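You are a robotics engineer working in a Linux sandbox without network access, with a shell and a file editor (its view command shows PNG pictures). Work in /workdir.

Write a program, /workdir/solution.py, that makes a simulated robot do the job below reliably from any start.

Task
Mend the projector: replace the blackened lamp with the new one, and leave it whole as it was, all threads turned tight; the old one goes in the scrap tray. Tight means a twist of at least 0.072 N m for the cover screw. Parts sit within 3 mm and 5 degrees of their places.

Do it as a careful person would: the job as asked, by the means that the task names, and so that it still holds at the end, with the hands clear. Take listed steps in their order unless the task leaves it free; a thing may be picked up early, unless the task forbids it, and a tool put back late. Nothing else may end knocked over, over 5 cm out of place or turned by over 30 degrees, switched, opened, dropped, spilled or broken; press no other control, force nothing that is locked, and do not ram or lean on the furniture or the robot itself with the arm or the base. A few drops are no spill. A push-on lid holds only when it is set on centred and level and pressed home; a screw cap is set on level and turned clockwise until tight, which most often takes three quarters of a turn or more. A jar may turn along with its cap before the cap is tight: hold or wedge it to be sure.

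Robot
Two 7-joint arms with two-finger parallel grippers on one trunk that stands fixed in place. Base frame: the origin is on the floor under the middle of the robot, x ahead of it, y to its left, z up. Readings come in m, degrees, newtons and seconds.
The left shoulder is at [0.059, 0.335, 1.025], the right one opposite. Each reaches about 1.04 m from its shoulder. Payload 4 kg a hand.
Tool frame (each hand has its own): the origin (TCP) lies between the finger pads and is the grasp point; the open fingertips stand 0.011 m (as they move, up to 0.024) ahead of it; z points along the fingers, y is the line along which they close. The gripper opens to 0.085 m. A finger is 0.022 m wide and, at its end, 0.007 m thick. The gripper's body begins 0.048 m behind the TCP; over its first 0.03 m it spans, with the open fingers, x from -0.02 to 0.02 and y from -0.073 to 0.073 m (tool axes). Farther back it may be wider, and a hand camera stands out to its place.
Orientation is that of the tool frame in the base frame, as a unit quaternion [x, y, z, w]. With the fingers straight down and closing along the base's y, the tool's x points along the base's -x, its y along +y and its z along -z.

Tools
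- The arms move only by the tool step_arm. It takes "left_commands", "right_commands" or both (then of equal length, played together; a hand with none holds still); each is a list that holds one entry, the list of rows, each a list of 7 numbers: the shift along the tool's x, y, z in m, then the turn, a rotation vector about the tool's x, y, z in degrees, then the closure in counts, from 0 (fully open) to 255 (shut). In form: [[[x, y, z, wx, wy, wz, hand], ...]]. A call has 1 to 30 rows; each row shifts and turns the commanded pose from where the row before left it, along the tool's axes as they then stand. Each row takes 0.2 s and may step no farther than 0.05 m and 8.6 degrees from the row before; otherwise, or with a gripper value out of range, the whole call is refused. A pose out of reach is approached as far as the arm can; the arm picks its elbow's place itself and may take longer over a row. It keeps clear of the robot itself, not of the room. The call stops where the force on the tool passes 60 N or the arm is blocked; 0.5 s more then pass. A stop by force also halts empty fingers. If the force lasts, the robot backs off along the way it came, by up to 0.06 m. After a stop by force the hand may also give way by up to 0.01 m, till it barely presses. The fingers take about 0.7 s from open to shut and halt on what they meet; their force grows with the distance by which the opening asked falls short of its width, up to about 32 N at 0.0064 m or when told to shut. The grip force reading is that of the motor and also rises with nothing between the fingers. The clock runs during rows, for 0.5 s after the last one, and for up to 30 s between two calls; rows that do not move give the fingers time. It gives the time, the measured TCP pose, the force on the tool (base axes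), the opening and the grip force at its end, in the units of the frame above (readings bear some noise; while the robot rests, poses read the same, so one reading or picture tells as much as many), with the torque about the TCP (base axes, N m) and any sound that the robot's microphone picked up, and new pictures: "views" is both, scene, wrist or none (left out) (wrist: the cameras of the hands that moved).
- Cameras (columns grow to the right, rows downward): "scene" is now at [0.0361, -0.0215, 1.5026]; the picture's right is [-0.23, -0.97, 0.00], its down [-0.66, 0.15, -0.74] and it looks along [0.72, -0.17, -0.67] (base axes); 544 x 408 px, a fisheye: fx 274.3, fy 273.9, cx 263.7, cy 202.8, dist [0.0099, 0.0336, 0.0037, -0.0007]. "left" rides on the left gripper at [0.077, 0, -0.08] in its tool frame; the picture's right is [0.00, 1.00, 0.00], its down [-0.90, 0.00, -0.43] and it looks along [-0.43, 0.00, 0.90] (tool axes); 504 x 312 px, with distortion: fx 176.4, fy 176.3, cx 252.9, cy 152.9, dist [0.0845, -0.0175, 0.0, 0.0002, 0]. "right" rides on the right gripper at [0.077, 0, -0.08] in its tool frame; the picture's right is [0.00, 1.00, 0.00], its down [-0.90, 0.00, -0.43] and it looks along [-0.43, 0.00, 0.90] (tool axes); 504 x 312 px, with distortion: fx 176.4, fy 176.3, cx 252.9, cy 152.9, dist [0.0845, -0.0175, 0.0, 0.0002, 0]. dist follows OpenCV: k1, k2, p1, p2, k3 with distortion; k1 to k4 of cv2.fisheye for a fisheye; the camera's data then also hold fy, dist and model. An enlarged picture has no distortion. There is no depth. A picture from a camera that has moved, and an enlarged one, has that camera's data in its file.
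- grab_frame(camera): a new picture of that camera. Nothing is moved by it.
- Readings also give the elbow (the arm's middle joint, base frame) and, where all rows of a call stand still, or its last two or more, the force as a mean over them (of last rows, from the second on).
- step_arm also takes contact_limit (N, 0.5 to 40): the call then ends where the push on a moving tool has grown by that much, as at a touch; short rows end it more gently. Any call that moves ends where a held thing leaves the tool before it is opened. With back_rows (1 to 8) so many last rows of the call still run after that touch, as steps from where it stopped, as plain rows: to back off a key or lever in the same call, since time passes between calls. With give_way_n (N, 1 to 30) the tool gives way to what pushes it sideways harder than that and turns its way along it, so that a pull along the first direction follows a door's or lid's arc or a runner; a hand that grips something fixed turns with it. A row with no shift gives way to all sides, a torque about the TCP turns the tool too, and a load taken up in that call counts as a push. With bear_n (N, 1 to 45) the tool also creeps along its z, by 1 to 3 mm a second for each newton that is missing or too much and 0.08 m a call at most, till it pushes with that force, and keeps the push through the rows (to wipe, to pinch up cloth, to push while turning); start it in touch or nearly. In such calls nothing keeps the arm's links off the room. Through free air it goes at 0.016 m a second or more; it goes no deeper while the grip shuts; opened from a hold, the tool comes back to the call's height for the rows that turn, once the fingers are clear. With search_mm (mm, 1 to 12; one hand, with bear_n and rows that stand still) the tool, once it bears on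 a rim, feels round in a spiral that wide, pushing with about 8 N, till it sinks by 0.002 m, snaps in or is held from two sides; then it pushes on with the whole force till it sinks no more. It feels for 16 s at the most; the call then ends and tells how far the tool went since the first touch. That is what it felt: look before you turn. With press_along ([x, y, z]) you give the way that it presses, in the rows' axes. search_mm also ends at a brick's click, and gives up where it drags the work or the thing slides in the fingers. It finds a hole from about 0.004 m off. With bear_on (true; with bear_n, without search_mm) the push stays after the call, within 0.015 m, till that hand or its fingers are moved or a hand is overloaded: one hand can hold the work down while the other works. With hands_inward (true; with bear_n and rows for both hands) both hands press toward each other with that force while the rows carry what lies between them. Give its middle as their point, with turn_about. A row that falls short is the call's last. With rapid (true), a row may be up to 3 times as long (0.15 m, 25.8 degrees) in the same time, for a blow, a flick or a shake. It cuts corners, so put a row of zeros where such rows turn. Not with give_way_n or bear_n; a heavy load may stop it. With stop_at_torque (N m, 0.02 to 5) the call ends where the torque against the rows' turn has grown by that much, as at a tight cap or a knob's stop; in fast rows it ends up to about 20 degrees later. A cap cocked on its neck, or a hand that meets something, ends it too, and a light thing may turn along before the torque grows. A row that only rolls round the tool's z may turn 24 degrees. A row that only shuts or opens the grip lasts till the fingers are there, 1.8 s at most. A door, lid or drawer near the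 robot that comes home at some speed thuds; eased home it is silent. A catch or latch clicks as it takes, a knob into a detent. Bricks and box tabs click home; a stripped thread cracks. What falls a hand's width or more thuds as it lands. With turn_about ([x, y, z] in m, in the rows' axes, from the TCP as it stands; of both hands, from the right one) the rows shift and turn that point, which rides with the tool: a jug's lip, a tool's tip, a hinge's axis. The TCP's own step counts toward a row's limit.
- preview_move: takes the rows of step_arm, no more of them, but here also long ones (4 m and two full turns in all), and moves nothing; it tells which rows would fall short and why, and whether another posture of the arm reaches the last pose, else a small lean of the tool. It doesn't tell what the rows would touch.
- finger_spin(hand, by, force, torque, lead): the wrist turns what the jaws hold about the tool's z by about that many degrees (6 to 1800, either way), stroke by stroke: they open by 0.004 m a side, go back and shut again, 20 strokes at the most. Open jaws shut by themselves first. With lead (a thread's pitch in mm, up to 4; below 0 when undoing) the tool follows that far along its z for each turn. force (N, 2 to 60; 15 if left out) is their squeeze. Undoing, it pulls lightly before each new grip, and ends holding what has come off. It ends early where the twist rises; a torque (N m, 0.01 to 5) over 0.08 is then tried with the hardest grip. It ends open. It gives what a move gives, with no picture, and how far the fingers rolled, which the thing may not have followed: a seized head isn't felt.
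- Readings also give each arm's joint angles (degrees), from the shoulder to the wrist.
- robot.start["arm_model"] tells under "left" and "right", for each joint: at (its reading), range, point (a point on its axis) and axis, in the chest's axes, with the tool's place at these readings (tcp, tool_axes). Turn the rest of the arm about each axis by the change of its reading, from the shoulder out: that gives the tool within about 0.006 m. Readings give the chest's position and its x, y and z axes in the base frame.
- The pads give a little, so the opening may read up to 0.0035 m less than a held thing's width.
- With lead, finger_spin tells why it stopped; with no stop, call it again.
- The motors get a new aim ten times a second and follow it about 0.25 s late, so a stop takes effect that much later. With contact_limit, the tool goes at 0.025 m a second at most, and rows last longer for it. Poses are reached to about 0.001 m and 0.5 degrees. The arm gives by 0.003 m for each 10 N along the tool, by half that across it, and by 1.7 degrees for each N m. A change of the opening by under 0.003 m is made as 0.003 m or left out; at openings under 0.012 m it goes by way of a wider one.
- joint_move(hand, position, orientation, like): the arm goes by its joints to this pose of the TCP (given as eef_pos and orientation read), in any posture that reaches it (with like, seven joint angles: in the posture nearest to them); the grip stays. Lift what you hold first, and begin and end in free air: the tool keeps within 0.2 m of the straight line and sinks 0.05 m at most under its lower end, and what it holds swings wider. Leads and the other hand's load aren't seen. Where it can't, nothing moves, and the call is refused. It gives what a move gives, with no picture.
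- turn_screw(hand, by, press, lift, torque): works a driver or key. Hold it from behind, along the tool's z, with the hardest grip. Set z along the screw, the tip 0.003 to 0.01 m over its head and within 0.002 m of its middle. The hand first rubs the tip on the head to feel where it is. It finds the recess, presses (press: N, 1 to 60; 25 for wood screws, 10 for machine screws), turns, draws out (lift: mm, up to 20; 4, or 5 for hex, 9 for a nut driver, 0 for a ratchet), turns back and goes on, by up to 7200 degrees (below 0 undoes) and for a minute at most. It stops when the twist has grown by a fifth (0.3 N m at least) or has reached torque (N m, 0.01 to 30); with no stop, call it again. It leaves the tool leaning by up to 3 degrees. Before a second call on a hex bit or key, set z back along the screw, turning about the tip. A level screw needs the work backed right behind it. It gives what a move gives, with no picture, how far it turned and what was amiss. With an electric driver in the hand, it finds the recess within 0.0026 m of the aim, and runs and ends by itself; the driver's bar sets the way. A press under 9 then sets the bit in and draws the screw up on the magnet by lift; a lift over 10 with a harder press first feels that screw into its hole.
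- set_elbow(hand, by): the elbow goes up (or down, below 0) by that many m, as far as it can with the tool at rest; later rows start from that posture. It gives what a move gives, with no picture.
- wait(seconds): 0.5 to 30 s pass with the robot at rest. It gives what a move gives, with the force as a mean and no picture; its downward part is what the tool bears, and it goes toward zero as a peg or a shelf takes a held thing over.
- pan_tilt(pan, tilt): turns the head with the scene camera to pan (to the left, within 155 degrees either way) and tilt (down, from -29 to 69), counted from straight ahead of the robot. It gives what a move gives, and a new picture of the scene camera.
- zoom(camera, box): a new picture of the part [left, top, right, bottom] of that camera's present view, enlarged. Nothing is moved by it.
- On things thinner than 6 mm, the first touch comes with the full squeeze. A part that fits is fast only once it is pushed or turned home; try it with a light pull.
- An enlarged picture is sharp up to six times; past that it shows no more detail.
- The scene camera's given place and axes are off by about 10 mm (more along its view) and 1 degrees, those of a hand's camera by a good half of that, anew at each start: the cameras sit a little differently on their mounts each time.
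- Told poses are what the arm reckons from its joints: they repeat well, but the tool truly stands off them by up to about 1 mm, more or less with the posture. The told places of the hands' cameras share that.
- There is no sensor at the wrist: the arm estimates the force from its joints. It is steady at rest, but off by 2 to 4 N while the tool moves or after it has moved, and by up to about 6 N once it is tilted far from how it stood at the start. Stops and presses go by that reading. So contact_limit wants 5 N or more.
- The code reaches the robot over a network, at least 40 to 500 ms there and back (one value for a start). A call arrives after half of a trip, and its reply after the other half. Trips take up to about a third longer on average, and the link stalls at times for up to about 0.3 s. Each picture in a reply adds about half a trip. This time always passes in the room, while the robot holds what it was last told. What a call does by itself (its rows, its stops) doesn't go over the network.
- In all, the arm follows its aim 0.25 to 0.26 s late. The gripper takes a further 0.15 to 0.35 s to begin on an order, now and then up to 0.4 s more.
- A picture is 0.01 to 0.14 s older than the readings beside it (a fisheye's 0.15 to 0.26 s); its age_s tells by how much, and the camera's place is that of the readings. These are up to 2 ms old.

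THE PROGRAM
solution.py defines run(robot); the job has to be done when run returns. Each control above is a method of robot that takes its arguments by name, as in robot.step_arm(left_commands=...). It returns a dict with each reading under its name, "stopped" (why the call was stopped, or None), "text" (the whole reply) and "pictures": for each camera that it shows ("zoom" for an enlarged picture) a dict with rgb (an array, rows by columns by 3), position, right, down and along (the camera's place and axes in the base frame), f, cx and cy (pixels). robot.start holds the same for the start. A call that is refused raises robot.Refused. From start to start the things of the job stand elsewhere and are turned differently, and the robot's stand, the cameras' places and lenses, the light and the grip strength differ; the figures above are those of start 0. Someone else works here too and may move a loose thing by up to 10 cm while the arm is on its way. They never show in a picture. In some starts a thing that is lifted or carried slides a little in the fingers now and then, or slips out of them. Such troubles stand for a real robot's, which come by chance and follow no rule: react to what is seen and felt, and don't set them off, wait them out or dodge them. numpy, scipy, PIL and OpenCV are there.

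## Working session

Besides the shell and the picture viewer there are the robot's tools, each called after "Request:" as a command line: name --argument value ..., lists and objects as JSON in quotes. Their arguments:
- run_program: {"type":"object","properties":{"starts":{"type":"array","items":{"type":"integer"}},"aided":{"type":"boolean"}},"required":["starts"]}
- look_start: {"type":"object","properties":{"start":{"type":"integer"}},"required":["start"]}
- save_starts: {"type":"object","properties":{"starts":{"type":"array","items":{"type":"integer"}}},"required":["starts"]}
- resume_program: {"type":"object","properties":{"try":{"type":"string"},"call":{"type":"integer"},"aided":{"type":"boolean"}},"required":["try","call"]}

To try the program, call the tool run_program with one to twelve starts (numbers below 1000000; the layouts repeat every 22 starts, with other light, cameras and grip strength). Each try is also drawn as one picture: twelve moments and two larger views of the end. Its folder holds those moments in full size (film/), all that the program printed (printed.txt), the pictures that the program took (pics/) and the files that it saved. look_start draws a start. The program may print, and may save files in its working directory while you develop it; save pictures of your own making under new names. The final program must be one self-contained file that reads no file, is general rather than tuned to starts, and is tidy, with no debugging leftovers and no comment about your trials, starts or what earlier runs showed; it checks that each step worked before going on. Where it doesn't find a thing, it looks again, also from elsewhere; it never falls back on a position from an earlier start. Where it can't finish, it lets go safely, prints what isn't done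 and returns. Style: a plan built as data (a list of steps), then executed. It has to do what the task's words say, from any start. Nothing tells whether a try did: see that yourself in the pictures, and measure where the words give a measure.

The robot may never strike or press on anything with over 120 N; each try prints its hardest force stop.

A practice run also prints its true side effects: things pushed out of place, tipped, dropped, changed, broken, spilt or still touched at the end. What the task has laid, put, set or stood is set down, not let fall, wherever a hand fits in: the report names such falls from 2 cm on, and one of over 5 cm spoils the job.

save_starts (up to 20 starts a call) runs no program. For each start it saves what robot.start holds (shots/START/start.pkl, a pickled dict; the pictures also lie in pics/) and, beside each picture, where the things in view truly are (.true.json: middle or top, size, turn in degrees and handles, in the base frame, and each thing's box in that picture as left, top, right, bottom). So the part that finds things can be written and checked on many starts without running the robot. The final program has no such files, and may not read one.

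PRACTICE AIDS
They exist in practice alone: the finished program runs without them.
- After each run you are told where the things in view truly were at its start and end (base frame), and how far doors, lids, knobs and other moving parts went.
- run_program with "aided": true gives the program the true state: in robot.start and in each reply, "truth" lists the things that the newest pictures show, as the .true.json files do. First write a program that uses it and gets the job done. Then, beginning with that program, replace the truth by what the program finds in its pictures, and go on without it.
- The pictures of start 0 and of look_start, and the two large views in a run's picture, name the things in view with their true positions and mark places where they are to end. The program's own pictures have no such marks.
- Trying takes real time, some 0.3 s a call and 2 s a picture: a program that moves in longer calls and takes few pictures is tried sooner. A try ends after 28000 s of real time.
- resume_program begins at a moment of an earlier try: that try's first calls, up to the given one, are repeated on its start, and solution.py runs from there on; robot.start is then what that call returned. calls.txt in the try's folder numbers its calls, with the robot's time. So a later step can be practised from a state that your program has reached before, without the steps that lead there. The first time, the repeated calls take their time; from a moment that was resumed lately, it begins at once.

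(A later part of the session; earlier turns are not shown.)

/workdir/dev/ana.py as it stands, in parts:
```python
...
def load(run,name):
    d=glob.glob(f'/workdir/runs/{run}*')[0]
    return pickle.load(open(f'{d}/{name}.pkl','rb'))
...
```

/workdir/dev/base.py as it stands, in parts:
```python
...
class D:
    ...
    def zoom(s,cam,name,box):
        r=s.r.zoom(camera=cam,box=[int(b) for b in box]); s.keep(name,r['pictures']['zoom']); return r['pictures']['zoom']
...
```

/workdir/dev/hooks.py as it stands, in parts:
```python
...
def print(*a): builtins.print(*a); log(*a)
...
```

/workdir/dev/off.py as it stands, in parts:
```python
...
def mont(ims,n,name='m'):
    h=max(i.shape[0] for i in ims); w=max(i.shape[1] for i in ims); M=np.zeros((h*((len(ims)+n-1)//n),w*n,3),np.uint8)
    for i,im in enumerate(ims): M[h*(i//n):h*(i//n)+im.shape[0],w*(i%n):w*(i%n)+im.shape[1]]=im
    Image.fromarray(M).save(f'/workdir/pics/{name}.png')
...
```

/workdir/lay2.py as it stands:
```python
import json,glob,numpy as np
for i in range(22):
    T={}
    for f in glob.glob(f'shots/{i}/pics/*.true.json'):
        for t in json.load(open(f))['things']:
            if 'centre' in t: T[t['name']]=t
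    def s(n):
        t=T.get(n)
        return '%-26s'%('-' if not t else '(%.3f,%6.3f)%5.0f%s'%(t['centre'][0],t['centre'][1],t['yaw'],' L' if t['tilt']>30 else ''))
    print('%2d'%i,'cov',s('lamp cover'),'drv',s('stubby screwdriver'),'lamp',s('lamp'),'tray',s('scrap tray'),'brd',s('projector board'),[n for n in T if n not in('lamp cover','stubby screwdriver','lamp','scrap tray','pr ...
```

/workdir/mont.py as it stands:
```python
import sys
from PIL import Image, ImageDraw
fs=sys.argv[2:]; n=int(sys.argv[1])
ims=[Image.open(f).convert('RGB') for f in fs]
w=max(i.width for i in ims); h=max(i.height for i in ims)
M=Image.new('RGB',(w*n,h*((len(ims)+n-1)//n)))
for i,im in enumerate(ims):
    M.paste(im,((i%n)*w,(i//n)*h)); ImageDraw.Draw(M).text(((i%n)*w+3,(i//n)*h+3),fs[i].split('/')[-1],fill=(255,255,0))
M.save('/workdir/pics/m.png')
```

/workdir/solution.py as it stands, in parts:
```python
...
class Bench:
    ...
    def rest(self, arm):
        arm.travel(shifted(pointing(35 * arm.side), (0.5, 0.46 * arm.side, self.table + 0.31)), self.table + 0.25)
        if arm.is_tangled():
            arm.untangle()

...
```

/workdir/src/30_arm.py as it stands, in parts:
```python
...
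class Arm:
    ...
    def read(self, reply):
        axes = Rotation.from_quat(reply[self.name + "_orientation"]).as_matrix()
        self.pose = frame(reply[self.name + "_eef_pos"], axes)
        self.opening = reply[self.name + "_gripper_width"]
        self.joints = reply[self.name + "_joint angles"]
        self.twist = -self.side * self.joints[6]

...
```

```bash
cd /workdir && cat dev/hooks.py && cat build.sh resume.sh lg.sh dev/ed.py && cat dev/tour.py dev/s1.py dev/off.py
```

```text
# ======== DEV HOOKS
import builtins, time, os, traceback
from PIL import Image
np.set_printoptions(precision=4,suppress=True,linewidth=200)
T0=time.time(); STATE={'t':0,'truth':{},'n':0,'calls':0,'last':{}}
def log(*a):
    with open('log.txt','a') as f: builtins.print('%5.0f c%d'%(STATE['t'],STATE['calls']),*a,file=f)
def print(*a): builtins.print(*a); log(*a)
class Proxy:
    def __init__(s,r): s.r=r; s.start=r.start; s.Refused=r.Refused
    def __getattr__(s,n):
        f=getattr(s.r,n)
        def g(**k):
            r=f(**k); STATE['calls']+=1; STATE['t']=r.get('t',STATE['t'])
            if 't' in r and 'left_eef_pos' in r: STATE['last']=r
            if r.get('truth'):
                STATE['truth']={}
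                for t in r['truth']:
                    if 'centre' in t: STATE['truth'].setdefault(t['name'],[]).append(t)
            if n=='step_arm':
                h='left' if 'left_commands' in k else 'right'
                ex=' | '.join(l for l in r['text'].split('\n') if not l.startswith(('left_','right_','t:','chest','head','right joints','left joints','stopped')))
                o={a:b for a,b in k.items() if 'commands' not in a and a!='press_along'}
                if VERBOSE or STATE.get('more',0)>0 or r['stopped'] or ex.strip() or 'bear_n' in k:
                    log('   ',h,len(k[h+'_commands'][0]),o,r[h+'_eef_pos'],'F',r[h+'_contact_force'],'T',r[h+'_ft_torque'][2],'w',r[h+'_gripper_width'],'g',r[h+'_grip_force'],'j',[round(a) for a in r[h+'_joint angles']],(r['stopped'] or '')[:70],ex[:200])
            if n=='step_arm': STATE['more']=2 if 'bear_n' in k and len(k[h+'_commands'][0])>10 else STATE.get('more',0)-1
            if n=='joint_move': log('    JOINT_MOVE',r[k['hand']+'_joint angles'])
            if n=='preview_move': log('    preview',r['text'][:120])
            if n=='zoom': STATE['pic']=r['pictures']['zoom']
            return r
        return g
VERBOSE=False
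TN={'projector':('projector',(-.0595,0,.0028)),'new lamp':('lamp',(0,0,.0285)),'blackened lamp':('blackened lamp',(0,0,.0285)),'scrap tray':('scrap tray',(0,0,.0125)),'screwdriver':('stubby screwdriver',(-.0028,0,.0477)),'heat shield':('heat shield',(0,0,.033)),'cover':('lamp cover',(0,0,.0358))}
def versus(part,pose):
    if pose is None or part.name not in TN: return ''
    n,c=TN[part.name]; t=STATE['truth'].get(n)
    if not t: return 'no truth'
    t=t[0]; return 'err %s yaw %.1f/%s tilt %.1f/%s'%(((apply(pose,c)-t['centre'])*1000).round(1),wrapped(yaw_of(pose)),t['yaw'],angle_between(pose[:3,2],Z),t['tilt'])
def keep(view,shapes,pose,tag):
    im=view.raw.copy(); STATE['n']+=1
    if pose is not None:
        for t,_,px,n in outline(view,shapes,pose,5):
            for u in px:
                if abs(u)<3000: cv2.circle(im,(int(round(u.real)),int(round(u.imag))),0,(0,255,0),-1)
    n='v%03d_%s'%(STATE['n'],tag.replace(' ','')); Image.fromarray(im).save(n+'.jpg',quality=90)
    import pickle; pickle.dump(dict(pic=view.pic,hand=view.hand,camera=view.camera,pose=pose,truth=STATE['truth']),open(n+'.pkl','wb')); return n[:4]
_vi=View.__init__
def vi(s,p,h,m): _vi(s,p,h,m); s.raw=p['rgb']; s.pic=p; STATE['view']=s
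View.__init__=vi
_loc=locate
def locate(view,shapes,*a):
    m=_loc(view,shapes,*a); STATE['loc']=(view,shapes,m); return m
_fit=fit
def fit(views,*a,**k):
    m=_fit(views,*a,**k); STATE.setdefault('fits',[]).append(m.score); return m
def wrap(cls,name,after=None,before=None):
    f=getattr(cls,name)
    def g(s,*a,**k):
        if before: before(s,*a)
        r=f(s,*a,**k)
        if after: after(s,r,*a)
        return r
    setattr(cls,name,g)
def a_ex(s,m,arm,part,guess):
    v,sh,_=STATE['loc']; log('  examine',arm.name,part.name,keep(v,sh,m.pose,part.name),'score %.2f'%m.score,m.pose[:3,3],'d %.2f'%distance(v.eye,m.pose[:3,3]),versus(part,m.pose))
wrap(Bench,'examine',a_ex)
def b_cg(s,arm): STATE['grip']=arm.grip; STATE['fits']=[]
def a_cg(s,r,arm):
    v=STATE['view']; D=inverse(STATE['grip'])@arm.grip; p=arm.held
    log('  grip',p.name,keep(v,p.shapes,v.hand@arm.grip,'grip'),'sc %.2f'%max(STATE['fits']),'moved',((arm.grip-STATE['grip'])[:3,3]*1000).round(1),'turn',turn_of(arm.grip@inverse(STATE['grip'])).round(1),'w',arm.opening,'new',versus(p,v.hand@arm.grip))
wrap(Bench,'check_grip',a_cg,b_cg)
wrap(Arm,'calibrate',lambda s,r:log('  mount',s.name,((inverse(CAMERA_MOUNT)@s.mount)[:3,3]*1000).round(1),turn_of(inverse(CAMERA_MOUNT)@s.mount).round(2),'%.2f'%STATE['fits'][-1]))
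_si=sightings
def sightings(views,part,*a):
    t=time.time(); r=_si(views,part,*a); log('  sightings',part.name,'%.1fs'%(time.time()-t),keep(views[-1],part.shapes,r[0].pose if r else None,'wide'),[(round(m.score,2),apply(m.pose,part.middle).round(3).tolist()) for m in r[:3]]); return r
def hand(arm,p): return '%s %s tilt %.0f posture %s'%(arm.name,p[:3,3],angle_between(p[:3,2],-Z),np.round(arm.posture(p),3))
wrap(Bench,'choose_grasp',lambda s,o,part,*a:log('  grasp',part.name,'cost %.1f'%o.cost,hand(o.arm,o.pose)))
wrap(Bench,'take',lambda s,arm,part,*a:log('  taken',part.name,'w',arm.opening,'g',STATE['last'][arm.name+'_grip_force'],'j',STATE['last'][arm.name+'_joint angles']))
wrap(Bench,'free_spots',lambda s,r,part:log('  spots',keep(STATE['view'],[],None,'spots'),[p[:2].round(2).tolist() for p in r]))
wrap(Bench,'push_home',lambda s,r,arm,home:log('  home',((arm.pose-home)[:3,3]*1000).round(1)),lambda s,arm,home:log('  touched',((arm.pose-home)[:3,3]*1000).round(1),hand(arm,home)))
def tscrew(job,screw):
    h=job.hole_of(screw); return [(t['yaw'],t['tilt'],t['foot_top_z'][1],((np.array(t['centre'])-h)[:2]*1000).round(1).tolist()) for t in STATE['truth'].get('cover screw',[]) if distance(t['centre'][:2],h[:2])<.02]
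def a_sl(s,r,screw):
    v,sh,m=STATE['loc']; log('  slots',s.screws.index(screw),keep(v,sh,m.pose,'slots'),'score %.2f'%m.score,'bearing %.1f'%((r+yaw_of(s.projector.pose))%90),'off',((m.pose[:2,3]-s.hole_of(screw)[:2])*1000).round(1),'true',[t[0]%90 for t in tscrew(s,screw)],tscrew(s,screw))
wrap(Job,'slots_of',a_sl)
wrap(Job,'spin',lambda s,r,screw,way,st:log('  spin',s.screws.index(screw),way,len(st),'height %.1f seated %.1f'%(r*1000,screw.seated*1000)))
import pickle,base64,zlib
PARTS=['projector','leaflet','tray','driver','new_lamp','old_lamp','shield','cover']
class Pk(pickle.Pickler):
    def persistent_id(s,o):
        j=STATE['job']
        if o is j.arms[0].robot: return 'robot'
        for n in PARTS:
            if o is getattr(j,n): return n
        for i,a in enumerate(j.arms):
            if o is a: return 'arm%d'%i
def snapshot(job,name):
    import io
    d=dict(job={k:v for k,v in vars(job).items() if k not in PARTS+['arms','parts','screws']},screws=[vars(s) for s in job.screws],
      arms=[{k:({a:b for a,b in v.items() if a!='rgb'} if k=='lens' else v) for k,v in vars(a).items()} for a in job.arms],
      parts={n:{k:v for k,v in vars(getattr(job,n)).items() if k in('pose','origin','lost_at')} for n in PARTS},calls=STATE['calls'])
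    f=io.BytesIO(); Pk(f).dump(d); open('snap_%s_c%d.pkl'%(name,STATE['calls']),'wb').write(f.getvalue())
def restore(job,blob):
    import io
    class U(pickle.Unpickler):
        def persistent_load(s,n): return job.arms[0].robot if n=='robot' else job.arms[int(n[3])] if n.startswith('arm') else getattr(job,n)
    d=U(io.BytesIO(blob)).load(); vars(job).update(d['job'])
    for s,v in zip(job.screws,d['screws']): vars(s).update(v)
    for a,v in zip(job.arms,d['arms']): vars(a).update(v)
    for n,v in d['parts'].items(): vars(getattr(job,n)).update(v)
    STATE['calls']=d['calls']
RESUME=None; EXPERIMENT=None
_ji=Job.__init__
def ji(s,robot):
    if RESUME:
        r=robot.wait(seconds=0.5); r['pictures']={'left':None,'right':None}; robot.start=r
    _ji(s,robot); STATE['job']=s
    if RESUME:
        restore(s,zlib.decompress(base64.b64decode(RESUME))); STATE['calls']+=1
        for a in s.arms: a.read(r)
Job.__init__=ji
_run=run
def run(robot):
    global PLAN
    def mk(i,st):
        def act(job,*a):
            log('STEP',i,st.task,'real %.0f'%(time.time()-T0)); snapshot(job,'%02d'%i)
            try: getattr(job,st.action.__name__)(*a)
            except Trouble as e: log('TROUBLE',e,[f.name for f in traceback.extract_tb(e.__traceback__) if f.name!='g'][1:]); snapshot(job,'trouble'); raise
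        return st._replace(action=act)
    PLAN=[mk(i,s) for i,s in enumerate(PLAN) if KEEP(i)]
    try:
        _run(Proxy(robot))
        if EXPERIMENT: EXPERIMENT(STATE['job'])
    except Exception: log(traceback.format_exc()); raise
    log('END real %.0f'%(time.time()-T0))
KEEP=lambda i:True
#!/bin/bash
# ./build.sh final | ./build.sh dev ['extra python']
cd /workdir; cat src/*.py > solution.py
if [ "$1" = dev ]; then cat dev/hooks.py >> solution.py; echo -e "$2" >> solution.py; fi
python3 -m py_compile solution.py && wc -l solution.py
#!/bin/bash
# resume.sh SNAPFILE 'extra python' : dev build that restores the snapshot
cd /workdir; b=$(python3 -c "import zlib,base64,sys;print(base64.b64encode(zlib.compress(open('$1','rb').read())).decode())")
n=$(basename $1 | sed -E 's/snap_0?([0-9]+)_.*/\1/'); case $n in snap*) n=99;; esac
./build.sh dev "RESUME='$b'\nKEEP=lambda i:i>=$n\n$2"
#!/bin/bash
# lg.sh RUN START FROMPATTERN [grep -v pattern] [head]
sed -n "/$3/,\$p" /workdir/runs/$1_start$2/log.txt | grep -Ev "${4:-sightings}" | sed -E 's/ stopped in row ([0-9]+) \((left|right) hand\): the force on the tool.*/ TOUCH \1/; s/  +/ /g' | cut -c1-${W:-190} | head -${5:-60}
def sub(f,a,b,n=1):
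    f='/workdir/src/'+f; s=open(f).read(); assert s.count(a)>=1,(f,a); assert n==0 or s.count(a)==1,('many',f,a); open(f,'w').write(s.replace(a,b))
def between(f,a,b,new):
    f='/workdir/src/'+f; s=open(f).read(); i=s.index(a); k=len(s) if b is None else s.index(b,i+1); open(f,'w').write(s[:i]+new+s[k:])
H,P,V,A,B,J,L='00_head.py 10_parts.py 20_vision.py 30_arm.py 40_bench.py 50_job.py 60_plan.py'.split()
exec(open('/workdir/dev/off.py').read())
exec(compile(open('/workdir/src/40_bench.py').read(),'b','exec')); exec(compile(open('/workdir/src/50_job.py').read(),'j','exec'))
class Fake:
    start=pickle.load(open('/workdir/shots/0/start.pkl','rb'))
def load_tour(f):
    T=pickle.load(open(f,'rb'))
    for t in T:
        vs=[]
        for d in t['views']:
            v=View(d['pic'],d['hand'],inverse(d['hand'])@d['camera']); v.raw=d['pic']['rgb']; v.in_the_way=[(fingers(0.085),v.hand)]; vs.append(v)
        t['views']=vs
    truth={}
    for t in T: truth.update(t['truth'])
    return T,truth
def true_proj(truth):
    c=truth['lamp cover'][0]; return frame([*c['centre'][:2],.8072])@turn(c['yaw']*Z)
def load_snap(f):
    import io
    job=Job(Fake); PARTS=['projector','leaflet','tray','driver','new_lamp','old_lamp','shield','cover']
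    class U(pickle.Unpickler):
        def persistent_load(s,n): return Fake if n=='robot' else job.arms[int(n[3])] if n.startswith('arm') else getattr(job,n)
    d=U(open(f,'rb')).load(); vars(job).update(d['job'])
    for s,v in zip(job.screws,d['screws']): vars(s).update(v)
    for a,v in zip(job.arms,d['arms']): vars(a).update(v)
    for n,v in d['parts'].items(): vars(getattr(job,n)).update(v)
    return job
exec(open('/workdir/dev/tour.py').read())
job=Job(Fake)
for f in sorted(glob.glob('/workdir/runs/038_*/tour.pkl')):
    T,truth=load_tour(f); P=true_proj(truth); out=[]
    for t in T:
        v=t['views'][-1]; px=v.project(apply(P,job.projector.middle))
        if t['k']==3 or not v.shows(px,10) or distance(v.eye,P[:3,3])>.62: continue
        t0=time.time(); r=sightings([v],job.projector,np.array([.65,0,.75]),.7)
        k=[i for i,m in enumerate(r) if is_near(m.pose,P,.025,10)]
        out.append('%s%d:%s/%.2f(top %.2f,true %.2f)'%(t['arm'][0],t['k'],k[0] if k else '-',r[k[0]].score if k else 0,r[0].score,fit([v],PROJECTOR,P,job.projector.slack(P)).score))
    print(f.split('/')[-2][4:],' '.join(out),'%.1fs'%(time.time()-t0),flush=True)
import sys,glob,pickle,time
for f in sorted(glob.glob('/workdir/src/[0123]*.py')): exec(compile(open(f).read(),f,'exec'))
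from PIL import Image
np.set_printoptions(precision=4,suppress=True,linewidth=160)
def LV(f):
    d=pickle.load(open(f,'rb')); v=View(d['pic'],d['hand'],inverse(d['hand'])@d['camera']); v.raw=d['pic']['rgb']; v.pose=d['pose']; v.truth=d['truth']; v.name=f.split('runs/')[1][:-4]; v.in_the_way=[(fingers(0.085),v.hand)]; return v
def draw(v,shapes,pose,k=1):
    im=cv2.resize(v.raw,None,fx=k,fy=k,interpolation=cv2.INTER_CUBIC)
    for t,_,px,n in outline(v,shapes,pose,5):
        for u in px:
            if abs(u)<3000: cv2.circle(im,(int(round((u.real+.5)*k-.5)),int(round((u.imag+.5)*k-.5))),0 if k==1 else 1,(0,255,0),-1)
    return im
def crop(v,im,pose,mid,r,k):
    c=(v.project(apply(pose,mid))+.5)*k; r=int(r); im=cv2.copyMakeBorder(im,r,r,r,r,cv2.BORDER_CONSTANT); return im[int(c.imag):int(c.imag)+2*r,int(c.real):int(c.real)+2*r]
def mont(ims,n,name='m'):
    h=max(i.shape[0] for i in ims); w=max(i.shape[1] for i in ims); M=np.zeros((h*((len(ims)+n-1)//n),w*n,3),np.uint8)
    for i,im in enumerate(ims): M[h*(i//n):h*(i//n)+im.shape[0],w*(i%n):w*(i%n)+im.shape[1]]=im
    Image.fromarray(M).save(f'/workdir/pics/{name}.png')
def true_lamp(v,name='lamp'):
    t=v.truth.get(name)
    if not t: return None
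    t=t[0]
    if t['tilt']<10: return frame(np.array(t['centre'])-.0285*Z)
def tune(make,g,views,poses,slack,steps=(.6,.3,.15)):
    g=np.array(g,float)
    def sc(g,poses):
        t=0
        for v,P in zip(views,poses):
            for tint,_,px,n in outline(v,make(g),P,2):
                ok=v.shows(px,2); s=agreement(pick_up_pixels(v.slope(tint,1.2),px),n,tint)[ok]; t+=np.sqrt(np.maximum(s,0)).mean()*ok.sum()**.5 if ok.any() else 0
        return t
    for st in steps:
        poses=[fit([v],make(g),P,slack).pose for v,P in zip(views,poses)]; b=sc(g,poses)
        for _ in range(3):
          for i in range(len(g)):
            for d in(st,-st):
                h=g.copy(); h[i]+=d; s=sc(h,poses)
                if s>b: b,g=s,h; break
    return g,poses
```

```bash
cd /workdir && ls dev runs | head -150; cat dev/x3.py dev/g1.py; python3 lay2.py | head -60
```

```text
dev:
ana.py
ba.py
base.py
cal0.npy
cal028.pkl
e1.py
e10.py
e11.py
e12.py
e13.py
e14.py
e15.py
e16.py
e17.py
e18.py
e19.py
e2.py
e20.py
e21.py
e3.py
e4.py
e5.py
e6.py
e7.py
e8.py
e9.py
ed.py
fing.npz
fing.py
g1.py
h1.py
h2.py
h3.py
hooks.py
kin.py
mod.py
off.py
s1.py
t1.py
t2.py
t3.py
t4.py
t5.py
tour.py
x1.py
x2.py
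x3.py

runs:
003_start0
004_start0
005_start0
006_start0
007_start0
008_start0
009_start0
010_start0
011_start0
012_start0
013_start0
014_start0
015_start0
016_start0
017_start0
018_start110
018_start132
018_start154
018_start176
018_start22
018_start44
018_start66
018_start88
019_start176
020_start0
021_start0
022_start0
023_start0
024_start0
025_start0
026_start12
026_start15
026_start30
026_start4
026_start5
026_start52
026_start7
026_start8
027_start0
028_start0
028_start1
028_start10
028_start13
028_start2
028_start20
029_start0
029_start1
029_start13
029_start2
030_start0
030_start1
030_start13
030_start2
031_start0
031_start13
032_start13
033_start0
033_start13
034_start0
034_start13
035_start1
035_start10
035_start13
035_start16
035_start19
035_start2
035_start20
035_start21
035_start3
035_start6
036_start0
037_start10
037_start22
037_start3
038_start23
038_start24
038_start25
038_start26
038_start28
038_start31
038_start32
038_start35
038_start38
038_start40
038_start42
038_start43
KEEP=lambda i:i<1
def EXPERIMENT(job):
    out=[]
    for arm in job.arms:
        for k,pose in enumerate(job.lookouts(arm)):
            job.go(arm,pose)
            vs=[arm.picture(left, top, 300) for top, left in product((0, 126), (0, 204))] + [arm.picture()]
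            out.append(dict(arm=arm.name,k=k,views=[dict(pic={a:v.pic[a] for a in('rgb','f','cx','cy')},hand=v.hand,camera=v.camera) for v in vs],truth=STATE['truth']))
    pickle.dump(out,open('tour.pkl','wb'))
exec(open('/workdir/dev/off.py').read())
TN={'cover':('lamp cover',.0358),'heat':('heat shield',.033),'blackened':('blackened lamp',.0285),'new':('lamp',.0285)}
import re
for d in sorted(glob.glob('/workdir/runs/035_*')):
    for l in open(d+'/log.txt'):
        m=re.search(r' grip (\w+).* (v\d+) sc',l)
        if m and m[1] in TN:
            v=LV(glob.glob(f'{d}/{m[2]}*.pkl')[0]); n,h=TN[m[1]]; t=v.truth.get(n)
            if not t: print('no truth'); continue
            t=t[0]; c=apply(inverse(v.hand),t['centre'])*1000
            print(d[-8:],m[1],m[2],'centre in tool',c.round(1),'tilt',t['tilt'],'hand lean %.1f'%np.degrees(np.arcsin(v.hand[2,0])),'rel world',((np.array(t['centre'])-v.hand[:3,3])*1000).round(1))
 0 cov (0.646,-0.004)  -82        drv (0.673,-0.190)  -84        lamp (0.787,-0.163)  168        tray (0.707, 0.282)  -72        brd (0.675,-0.250)  -84        []
 1 cov (0.562, 0.389)  -62        drv (0.755, 0.325)  -50        lamp (0.819, 0.433)  -78        tray (0.437, 0.664)  -56        brd -                          []
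 2 cov (0.611, 0.091)  -76        drv -                          lamp (0.843,-0.049)  -90 L      tray (0.671, 0.380) -122        brd -                          []
 3 cov (0.628,-0.013) -117        drv -                          lamp (0.842,-0.182)  -92        tray -                          brd -                          []
 4 cov (0.645,-0.013)  -86        drv (0.723,-0.200)  -84        lamp (0.822,-0.138)   -8        tray -                          brd -                          []
 5 cov (0.639,-0.025) -100        drv (0.705,-0.190)  -91        lamp (0.803,-0.198)  113        tray -                          brd (0.699,-0.250)  -91        []
 6 cov (0.670, 0.084) -116        drv (0.682,-0.105)  -87        lamp (0.730,-0.056)   50        tray -                          brd (0.680,-0.166)  -87        []
 7 cov (0.640,-0.013)  -69        drv (0.684,-0.193)  -86        lamp (0.799,-0.164)   41        tray -                          brd -                          []
 8 cov (0.586, 0.004)  -78        drv (0.649,-0.183)  -84        lamp (0.712,-0.168)   93        tray -                          brd (0.650,-0.243)  -84        []
 9 cov (0.583, 0.077) -107        drv (0.670,-0.095)  -90        lamp (0.808,-0.055)  116        tray (0.689, 0.415)  -80        brd (0.665,-0.155)  -90        []
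10 cov (0.565, 0.386)  -45        drv -                          lamp (0.841, 0.478)  145 L      tray (0.480, 0.657)  -41        brd -                          []
11 cov (0.668, 0.029) -100        drv -                          lamp (0.764,-0.151)   42        tray (0.688, 0.319) -112        brd -                          []
12 cov (0.595,-0.019) -105        drv (0.676,-0.213)  -84        lamp (0.743,-0.150)   43        tray -                          brd (0.677,-0.273)  -84        []
13 cov (0.714, 0.083)  -77        drv (0.655,-0.092)  -89        lamp (0.594,-0.044)   70        tray -                          brd (0.651,-0.152)  -89        []
14 cov (0.638,-0.027)  -89        drv (0.728,-0.212)  -91        lamp (0.808,-0.183)  -91        tray -                          brd -                          []
15 cov (0.564, 0.014)  -92        drv (0.668,-0.162)  -87        lamp (0.778,-0.141)   48        tray (0.722, 0.260) -107        brd (0.665,-0.222)  -87        []
16 cov (0.603, 0.412)  -31        drv -                          lamp (0.675, 0.317) -106        tray (0.431, 0.690)  -32        brd -                          []
17 cov (0.647,-0.021) -113        drv -                          lamp (0.728,-0.159)   39        tray (0.675, 0.271) -102        brd -                          []
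18 cov (0.600, 0.086)  -79        drv -                          lamp (0.833,-0.030)   93 L      tray (0.681, 0.392) -110        brd -                          []
19 cov (0.577,-0.026) -111        drv -                          lamp (0.824,-0.186)    0        tray -                          brd -                          []
20 cov (0.705,-0.118)  -78        drv (0.672,-0.315)  -95        lamp (0.837,-0.314)  -97 L      tray (0.676, 0.170) -100        brd (0.661,-0.374)  -95        []
21 cov (0.698, 0.078)  -99        drv (0.663,-0.094)  -86        lamp (0.715,-0.073)   23        tray (0.680, 0.396) -121        brd (0.662,-0.154)  -86        []
```

```bash
cd /workdir && ls shots | head -60; ls shots/0 shots/0/pics; python3 mont.py 3 shots/{0,1,2,3,13,20}/pics/*scene.png
```

```text
0
1
10
11
12
13
14
15
16
17
18
19
2
20
21
22
23
3
4
5
6
7
8
9
shots/0:
pics
start.pkl

shots/0/pics:
000_left.json
000_left.png
000_left.true.json
000_right.json
000_right.png
000_right.true.json
000_scene.json
000_scene.png
000_scene.true.json
```

View /workdir/pics/m.png

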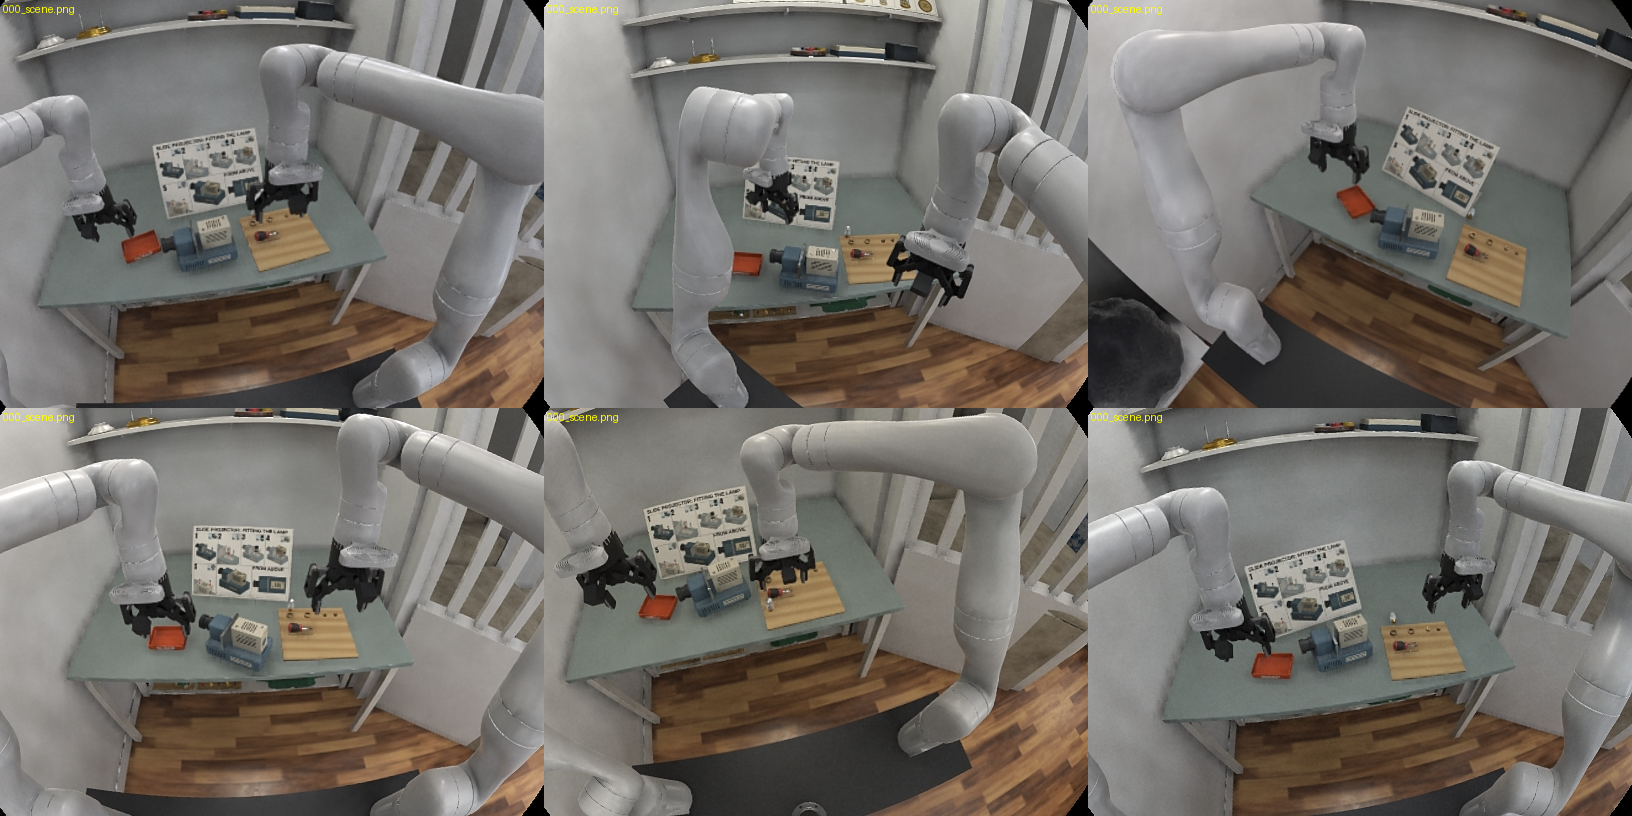

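```bash
cd /workdir && python3 - <<'E'
import sys; sys.path.insert(0,'/workdir/dev'); from ed import *
sub(B,"(0.5, 0.46 * arm.side, self.table + 0.31)","(0.49, 0.4 * arm.side, self.table + 0.31)")
E
cat > dev/x4.py <<'E'
KEEP=lambda i:i<1
def EXPERIMENT(job):
    R=job.arms[0].robot; out={'off':[],'aim':[]}; truth={}
    def keepit(r,k):
        truth.update(STATE['truth']); return {a:b for a,b in r['pictures'][k].items()}
    r=R.pan_tilt(pan=10,tilt=48); out['fish']=keepit(r,'scene'); cx,cy=out['fish']['cx'],out['fish']['cy']
    for box in ([cx-180,cy-135,cx+180,cy+135],[cx-180,cy-70,cx-20,cy+50],[cx+20,cy-70,cx+180,cy+50]):
        out['off'].append((box,keepit(R.zoom(camera='scene',box=[round(b) for b in box]),'zoom')))
    for pan in (-20,5,30,55):
        r=R.pan_tilt(pan=pan,tilt=48)
        out['aim'].append((pan,keepit(R.zoom(camera='scene',box=[round(b) for b in (cx-90,cy-67,cx+90,cy+68)]),'zoom')))
    out['truth']=truth; out['mounts']=[a.mount for a in job.arms]
    pickle.dump(out,open('head.pkl','wb'))
E
./build.sh dev; cat dev/x4.py >> solution.py
```

```text
1472 solution.py
```

Request:
run_program --starts '[1,2,3,6,10,13,16,18,19,20,21,22]' --aided true

```text
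start 1: the program ran to its end; ended at 24 s after 21 calls; force stops 0; side effects: none; picture: runs/039_start1/film.png
truly, at the start (base frame, m): projector middle [0.535, 0.442, 0.81], turned -62.0 degrees; lamp middle [0.819, 0.433, 0.776], turned -78.0 degrees; lamp cover middle [0.562, 0.389, 0.843], turned -62.0 degrees; cover screw middle [0.532, 0.414, 0.882], turned -62.0 degrees; scrap tray top [0.437, 0.664, 0.744], turned -56.0 degrees; scrap tray middle [0.437, 0.664, 0.752], turned -56.0 degrees; stubby screwdriver middle [0.755, 0.325, 0.764], turned -50.0 degrees
truly, at the end (base frame, m): projector middle [0.535, 0.442, 0.81], turned -62.0 degrees; lamp middle [0.819, 0.433, 0.776], turned -78.0 degrees; lamp cover middle [0.562, 0.389, 0.843], turned -62.0 degrees; cover screw middle [0.532, 0.414, 0.882], turned -62.0 degrees; scrap tray top [0.437, 0.664, 0.744], turned -56.0 degrees; stubby screwdriver middle [0.755, 0.325, 0.764], turned -50.0 degrees; scrap tray middle [0.437, 0.664, 0.752], turned -56.0 degrees
The projector is mended.

start 2: the program ran to its end; ended at 23 s after 21 calls; force stops 0; side effects: none; picture: runs/039_start2/film.png
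truly, at the start (base frame, m): projector middle [0.596, 0.149, 0.81], turned -76.0 degrees; lamp middle [0.843, -0.049, 0.752], turned -90.0 degrees; lamp cover middle [0.611, 0.091, 0.843], turned -76.0 degrees; cover screw middle [0.587, 0.123, 0.882], turned -76.0 degrees; scrap tray top [0.671, 0.38, 0.744], turned -122.0 degrees; scrap tray middle [0.671, 0.38, 0.752], turned -122.0 degrees
truly, at the end (base frame, m): projector middle [0.596, 0.149, 0.81], turned -76.0 degrees; lamp middle [0.843, -0.049, 0.752], turned -90.0 degrees; lamp cover middle [0.611, 0.091, 0.843], turned -76.0 degrees; cover screw middle [0.587, 0.123, 0.882], turned -76.0 degrees; scrap tray top [0.671, 0.38, 0.744], turned -122.0 degrees; scrap tray middle [0.671, 0.38, 0.752], turned -122.0 degrees; projector board middle [0.651, -0.169, 0.75], turned -89.0 degrees
The projector is mended.

start 3: the program ran to its end; ended at 14 s after 20 calls; force stops 0; side effects: none; picture: runs/039_start3/film.png
truly, at the start (base frame, m): projector middle [0.655, 0.04, 0.81], turned -117.0 degrees; lamp middle [0.842, -0.182, 0.776], turned -92.0 degrees; lamp cover middle [0.628, -0.013, 0.843], turned -117.0 degrees; scrap tray top [0.715, 0.288, 0.744], turned -92.0 degrees
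truly, at the end (base frame, m): projector middle [0.655, 0.04, 0.81], turned -117.0 degrees; lamp middle [0.842, -0.182, 0.776], turned -92.0 degrees; lamp cover middle [0.628, -0.013, 0.843], turned -117.0 degrees; scrap tray top [0.715, 0.288, 0.744], turned -92.0 degrees; scrap tray middle [0.715, 0.288, 0.752], turned -92.0 degrees; projector board middle [0.722, -0.263, 0.75], turned -92.0 degrees; stubby screwdriver middle [0.729, -0.203, 0.764], turned -92.0 degrees
The projector is mended.

start 6: the program ran to its end; ended at 21 s after 21 calls; force stops 0; side effects: none; picture: runs/039_start6/film.png
truly, at the start (base frame, m): projector middle [0.696, 0.137, 0.81], turned -116.0 degrees; lamp middle [0.73, -0.056, 0.776], turned 50.0 degrees; lamp cover middle [0.67, 0.084, 0.843], turned -116.0 degrees; scrap tray top [0.724, 0.367, 0.744], turned -107.0 degrees; stubby screwdriver middle [0.682, -0.105, 0.764], turned -87.0 degrees; projector board middle [0.68, -0.166, 0.75], turned -87.0 degrees
truly, at the end (base frame, m): projector middle [0.696, 0.137, 0.81], turned -116.0 degrees; lamp middle [0.73, -0.056, 0.776], turned 50.0 degrees; lamp cover middle [0.67, 0.084, 0.843], turned -116.0 degrees; scrap tray top [0.724, 0.367, 0.744], turned -107.0 degrees; scrap tray middle [0.724, 0.367, 0.752], turned -107.0 degrees; projector board middle [0.68, -0.166, 0.75], turned -87.0 degrees
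The projector is mended.

start 10: the program ran to its end; ended at 24 s after 21 calls; force stops 0; side effects: none; picture: runs/039_start10/film.png
truly, at the start (base frame, m): projector middle [0.523, 0.428, 0.81], turned -45.0 degrees; lamp middle [0.841, 0.478, 0.752], turned 145.0 degrees; lamp cover middle [0.565, 0.386, 0.843], turned -45.0 degrees; cover screw middle [0.601, 0.371, 0.882], turned -45.0 degrees; cover screw middle [0.529, 0.401, 0.882], turned -45.0 degrees; scrap tray top [0.48, 0.657, 0.744], turned -41.0 degrees; scrap tray middle [0.48, 0.657, 0.752], turned -41.0 degrees
truly, at the end (base frame, m): projector middle [0.523, 0.428, 0.81], turned -45.0 degrees; lamp middle [0.841, 0.478, 0.752], turned 145.0 degrees; lamp cover middle [0.565, 0.386, 0.843], turned -45.0 degrees; cover screw middle [0.529, 0.401, 0.882], turned -45.0 degrees; scrap tray top [0.48, 0.657, 0.744], turned -41.0 degrees; stubby screwdriver middle [0.761, 0.322, 0.764], turned -36.0 degrees; scrap tray middle [0.48, 0.657, 0.752], turned -41.0 degrees
The projector is mended.

start 13: the program ran to its end; ended at 24 s after 21 calls; force stops 0; side effects: none; picture: runs/039_start13/film.png
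truly, at the start (base frame, m): projector middle [0.701, 0.141, 0.81], turned -77.0 degrees; lamp middle [0.594, -0.044, 0.776], turned 70.0 degrees; lamp cover middle [0.714, 0.083, 0.843], turned -77.0 degrees; scrap tray top [0.724, 0.377, 0.744], turned -110.0 degrees; stubby screwdriver middle [0.655, -0.092, 0.764], turned -89.0 degrees; projector board middle [0.651, -0.152, 0.75], turned -89.0 degrees
truly, at the end (base frame, m): projector middle [0.701, 0.141, 0.81], turned -77.0 degrees; lamp middle [0.594, -0.044, 0.776], turned 70.0 degrees; lamp cover middle [0.714, 0.083, 0.843], turned -77.0 degrees; scrap tray top [0.724, 0.377, 0.744], turned -110.0 degrees; scrap tray middle [0.724, 0.377, 0.752], turned -110.0 degrees; projector board middle [0.651, -0.152, 0.75], turned -89.0 degrees
The projector is mended.

start 16: the program ran to its end; ended at 23 s after 21 calls; force stops 0; side effects: none; picture: runs/039_start16/film.png
truly, at the start (base frame, m): projector middle [0.552, 0.443, 0.81], turned -31.0 degrees; lamp middle [0.675, 0.317, 0.776], turned -106.0 degrees; lamp cover middle [0.603, 0.412, 0.843], turned -31.0 degrees; cover screw middle [0.642, 0.407, 0.882], turned -31.0 degrees; cover screw middle [0.564, 0.418, 0.882], turned -31.0 degrees; scrap tray top [0.431, 0.69, 0.744], turned -32.0 degrees; scrap tray middle [0.431, 0.69, 0.752], turned -32.0 degrees
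truly, at the end (base frame, m): projector middle [0.552, 0.443, 0.81], turned -31.0 degrees; lamp middle [0.675, 0.317, 0.776], turned -106.0 degrees; lamp cover middle [0.603, 0.412, 0.843], turned -31.0 degrees; cover screw middle [0.564, 0.418, 0.882], turned -31.0 degrees; scrap tray top [0.431, 0.69, 0.744], turned -32.0 degrees; stubby screwdriver middle [0.768, 0.333, 0.764], turned -47.0 degrees; scrap tray middle [0.431, 0.69, 0.752], turned -32.0 degrees
The projector is mended.

start 18: the program ran to its end; ended at 28 s after 22 calls; force stops 0; side effects: none; picture: runs/039_start18/film.png
truly, at the start (base frame, m): projector middle [0.589, 0.144, 0.81], turned -79.0 degrees; lamp middle [0.833, -0.03, 0.752], turned 93.0 degrees; lamp cover middle [0.6, 0.086, 0.843], turned -79.0 degrees; cover screw middle [0.579, 0.118, 0.882], turned -79.0 degrees; scrap tray top [0.681, 0.392, 0.744], turned -110.0 degrees; scrap tray middle [0.681, 0.392, 0.752], turned -110.0 degrees
truly, at the end (base frame, m): projector middle [0.589, 0.144, 0.81], turned -79.0 degrees; lamp middle [0.833, -0.03, 0.752], turned 93.0 degrees; lamp cover middle [0.6, 0.086, 0.843], turned -79.0 degrees; cover screw middle [0.579, 0.118, 0.882], turned -79.0 degrees; scrap tray top [0.681, 0.392, 0.744], turned -110.0 degrees; scrap tray middle [0.681, 0.392, 0.752], turned -110.0 degrees; projector board middle [0.67, -0.172, 0.75], turned -86.0 degrees
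The projector is mended.

start 19: the program ran to its end; ended at 21 s after 20 calls; force stops 0; side effects: none; picture: runs/039_start19/film.png
truly, at the start (base frame, m): projector middle [0.599, 0.03, 0.81], turned -111.0 degrees; lamp middle [0.824, -0.186, 0.768], turned 0.0 degrees; lamp cover middle [0.577, -0.026, 0.843], turned -111.0 degrees; scrap tray top [0.712, 0.265, 0.744], turned -92.0 degrees
truly, at the end (base frame, m): projector middle [0.599, 0.03, 0.81], turned -111.0 degrees; lamp middle [0.824, -0.186, 0.768], turned 0.0 degrees; lamp cover middle [0.577, -0.026, 0.843], turned -111.0 degrees; scrap tray top [0.712, 0.265, 0.744], turned -92.0 degrees; projector board middle [0.665, -0.255, 0.75], turned -90.0 degrees; scrap tray middle [0.712, 0.265, 0.752], turned -92.0 degrees; stubby screwdriver middle [0.67, -0.195, 0.764], turned -90.0 degrees
The projector is mended.

start 20: the program ran to its end; ended at 21 s after 20 calls; force stops 0; side effects: none; picture: runs/039_start20/film.png
truly, at the start (base frame, m): projector middle [0.693, -0.06, 0.81], turned -78.0 degrees; lamp middle [0.837, -0.314, 0.753], turned -97.0 degrees; lamp cover middle [0.705, -0.118, 0.843], turned -78.0 degrees; cover screw middle [0.683, -0.086, 0.882], turned -78.0 degrees; scrap tray top [0.676, 0.17, 0.744], turned -100.0 degrees; stubby screwdriver middle [0.672, -0.315, 0.764], turned -95.0 degrees; projector board middle [0.661, -0.374, 0.75], turned -95.0 degrees; scrap tray middle [0.676, 0.17, 0.752], turned -100.0 degrees
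truly, at the end (base frame, m): projector middle [0.693, -0.06, 0.81], turned -78.0 degrees; lamp middle [0.837, -0.314, 0.753], turned -97.0 degrees; lamp cover middle [0.705, -0.118, 0.843], turned -78.0 degrees; cover screw middle [0.727, -0.151, 0.882], turned -78.0 degrees; scrap tray top [0.676, 0.17, 0.744], turned -100.0 degrees; projector board middle [0.661, -0.374, 0.75], turned -95.0 degrees; stubby screwdriver middle [0.672, -0.315, 0.764], turned -95.0 degrees; scrap tray middle [0.676, 0.17, 0.752], turned -100.0 degrees
The projector is mended.

start 21: the program ran to its end; ended at 20 s after 21 calls; force stops 0; side effects: none; picture: runs/039_start21/film.png
truly, at the start (base frame, m): projector middle [0.707, 0.136, 0.81], turned -99.0 degrees; lamp middle [0.715, -0.073, 0.776], turned 23.0 degrees; lamp cover middle [0.698, 0.078, 0.843], turned -99.0 degrees; scrap tray top [0.68, 0.396, 0.744], turned -121.0 degrees; stubby screwdriver middle [0.663, -0.094, 0.764], turned -86.0 degrees; projector board middle [0.662, -0.154, 0.75], turned -86.0 degrees; scrap tray middle [0.68, 0.396, 0.752], turned -121.0 degrees
truly, at the end (base frame, m): projector middle [0.707, 0.136, 0.81], turned -99.0 degrees; lamp middle [0.715, -0.073, 0.776], turned 23.0 degrees; lamp cover middle [0.698, 0.078, 0.843], turned -99.0 degrees; scrap tray top [0.68, 0.396, 0.744], turned -121.0 degrees; scrap tray middle [0.68, 0.396, 0.752], turned -121.0 degrees; projector board middle [0.662, -0.154, 0.75], turned -86.0 degrees
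The projector is mended.

start 22: the program ran to its end; ended at 23 s after 21 calls; force stops 0; side effects: none; picture: runs/039_start22/film.png
truly, at the start (base frame, m): projector middle [0.638, 0.055, 0.81], turned -82.0 degrees; lamp middle [0.787, -0.163, 0.776], turned 168.0 degrees; lamp cover middle [0.646, -0.004, 0.843], turned -82.0 degrees; scrap tray top [0.707, 0.282, 0.744], turned -72.0 degrees; stubby screwdriver middle [0.673, -0.19, 0.764], turned -84.0 degrees; projector board middle [0.674, -0.251, 0.75], turned -84.0 degrees
truly, at the end (base frame, m): projector middle [0.638, 0.055, 0.81], turned -82.0 degrees; lamp middle [0.787, -0.163, 0.776], turned 168.0 degrees; lamp cover middle [0.646, -0.004, 0.843], turned -82.0 degrees; scrap tray top [0.707, 0.282, 0.744], turned -72.0 degrees; projector board middle [0.674, -0.251, 0.75], turned -84.0 degrees; scrap tray middle [0.707, 0.282, 0.752], turned -72.0 degrees; stubby screwdriver middle [0.673, -0.19, 0.764], turned -84.0 degrees
The projector is mended.
```

```bash
cd /workdir && cat > dev/hd.py <<'E'
exec(open('/workdir/dev/off.py').read())
ims=[]
for s in (1,20):
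    d=pickle.load(open(f'/workdir/runs/039_start{s}/head.pkl','rb'))
    for k,p in [('fish',d['fish'])]+d['off']+d['aim']:
        if s==1: print(k,p['rgb'].shape,{a:np.round(b,3) for a,b in p.items() if a in('f','cx','cy','along','position')})
        ims.append(cv2.resize(p['rgb'],(408,306)))
mont(ims,4)
E
python3 dev/hd.py
```

```text
fish (408, 544, 3) {'position': array([0.032, 0.015, 1.493]), 'along': array([ 0.659,  0.117, -0.743]), 'f': np.float64(274.3), 'cx': np.float64(263.7), 'cy': np.float64(202.8)}
[83.69999999999999, 67.80000000000001, 443.7, 337.8] (544, 544, 3) {'position': array([0.032, 0.015, 1.493]), 'along': array([ 0.659,  0.116, -0.743]), 'f': np.float64(327.8), 'cx': np.float64(271.2), 'cy': np.float64(271.4)}
[83.69999999999999, 132.8, 243.7, 252.8] (544, 544, 3) {'position': array([0.032, 0.015, 1.493]), 'along': array([ 0.659,  0.116, -0.743]), 'f': np.float64(773.0), 'cx': np.float64(599.3), 'cy': np.float64(305.5)}
[283.7, 132.8, 443.7, 252.8] (544, 544, 3) {'position': array([0.032, 0.015, 1.493]), 'along': array([ 0.659,  0.116, -0.743]), 'f': np.float64(772.0), 'cx': np.float64(-57.4), 'cy': np.float64(305.4)}
-20 (544, 544, 3) {'position': array([ 0.028, -0.03 ,  1.493]), 'along': array([ 0.629, -0.228, -0.743]), 'f': np.float64(784.1), 'cx': np.float64(270.9), 'cy': np.float64(269.5)}
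5 (544, 544, 3) {'position': array([0.032, 0.008, 1.493]), 'along': array([ 0.667,  0.057, -0.743]), 'f': np.float64(784.1), 'cx': np.float64(270.9), 'cy': np.float64(269.5)}
30 (544, 544, 3) {'position': array([0.021, 0.044, 1.493]), 'along': array([ 0.58 ,  0.334, -0.743]), 'f': np.float64(784.1), 'cx': np.float64(270.9), 'cy': np.float64(269.5)}
55 (544, 544, 3) {'position': array([-0.005,  0.073,  1.493]), 'along': array([ 0.384,  0.548, -0.743]), 'f': np.float64(784.1), 'cx': np.float64(270.9), 'cy': np.float64(269.5)}
```

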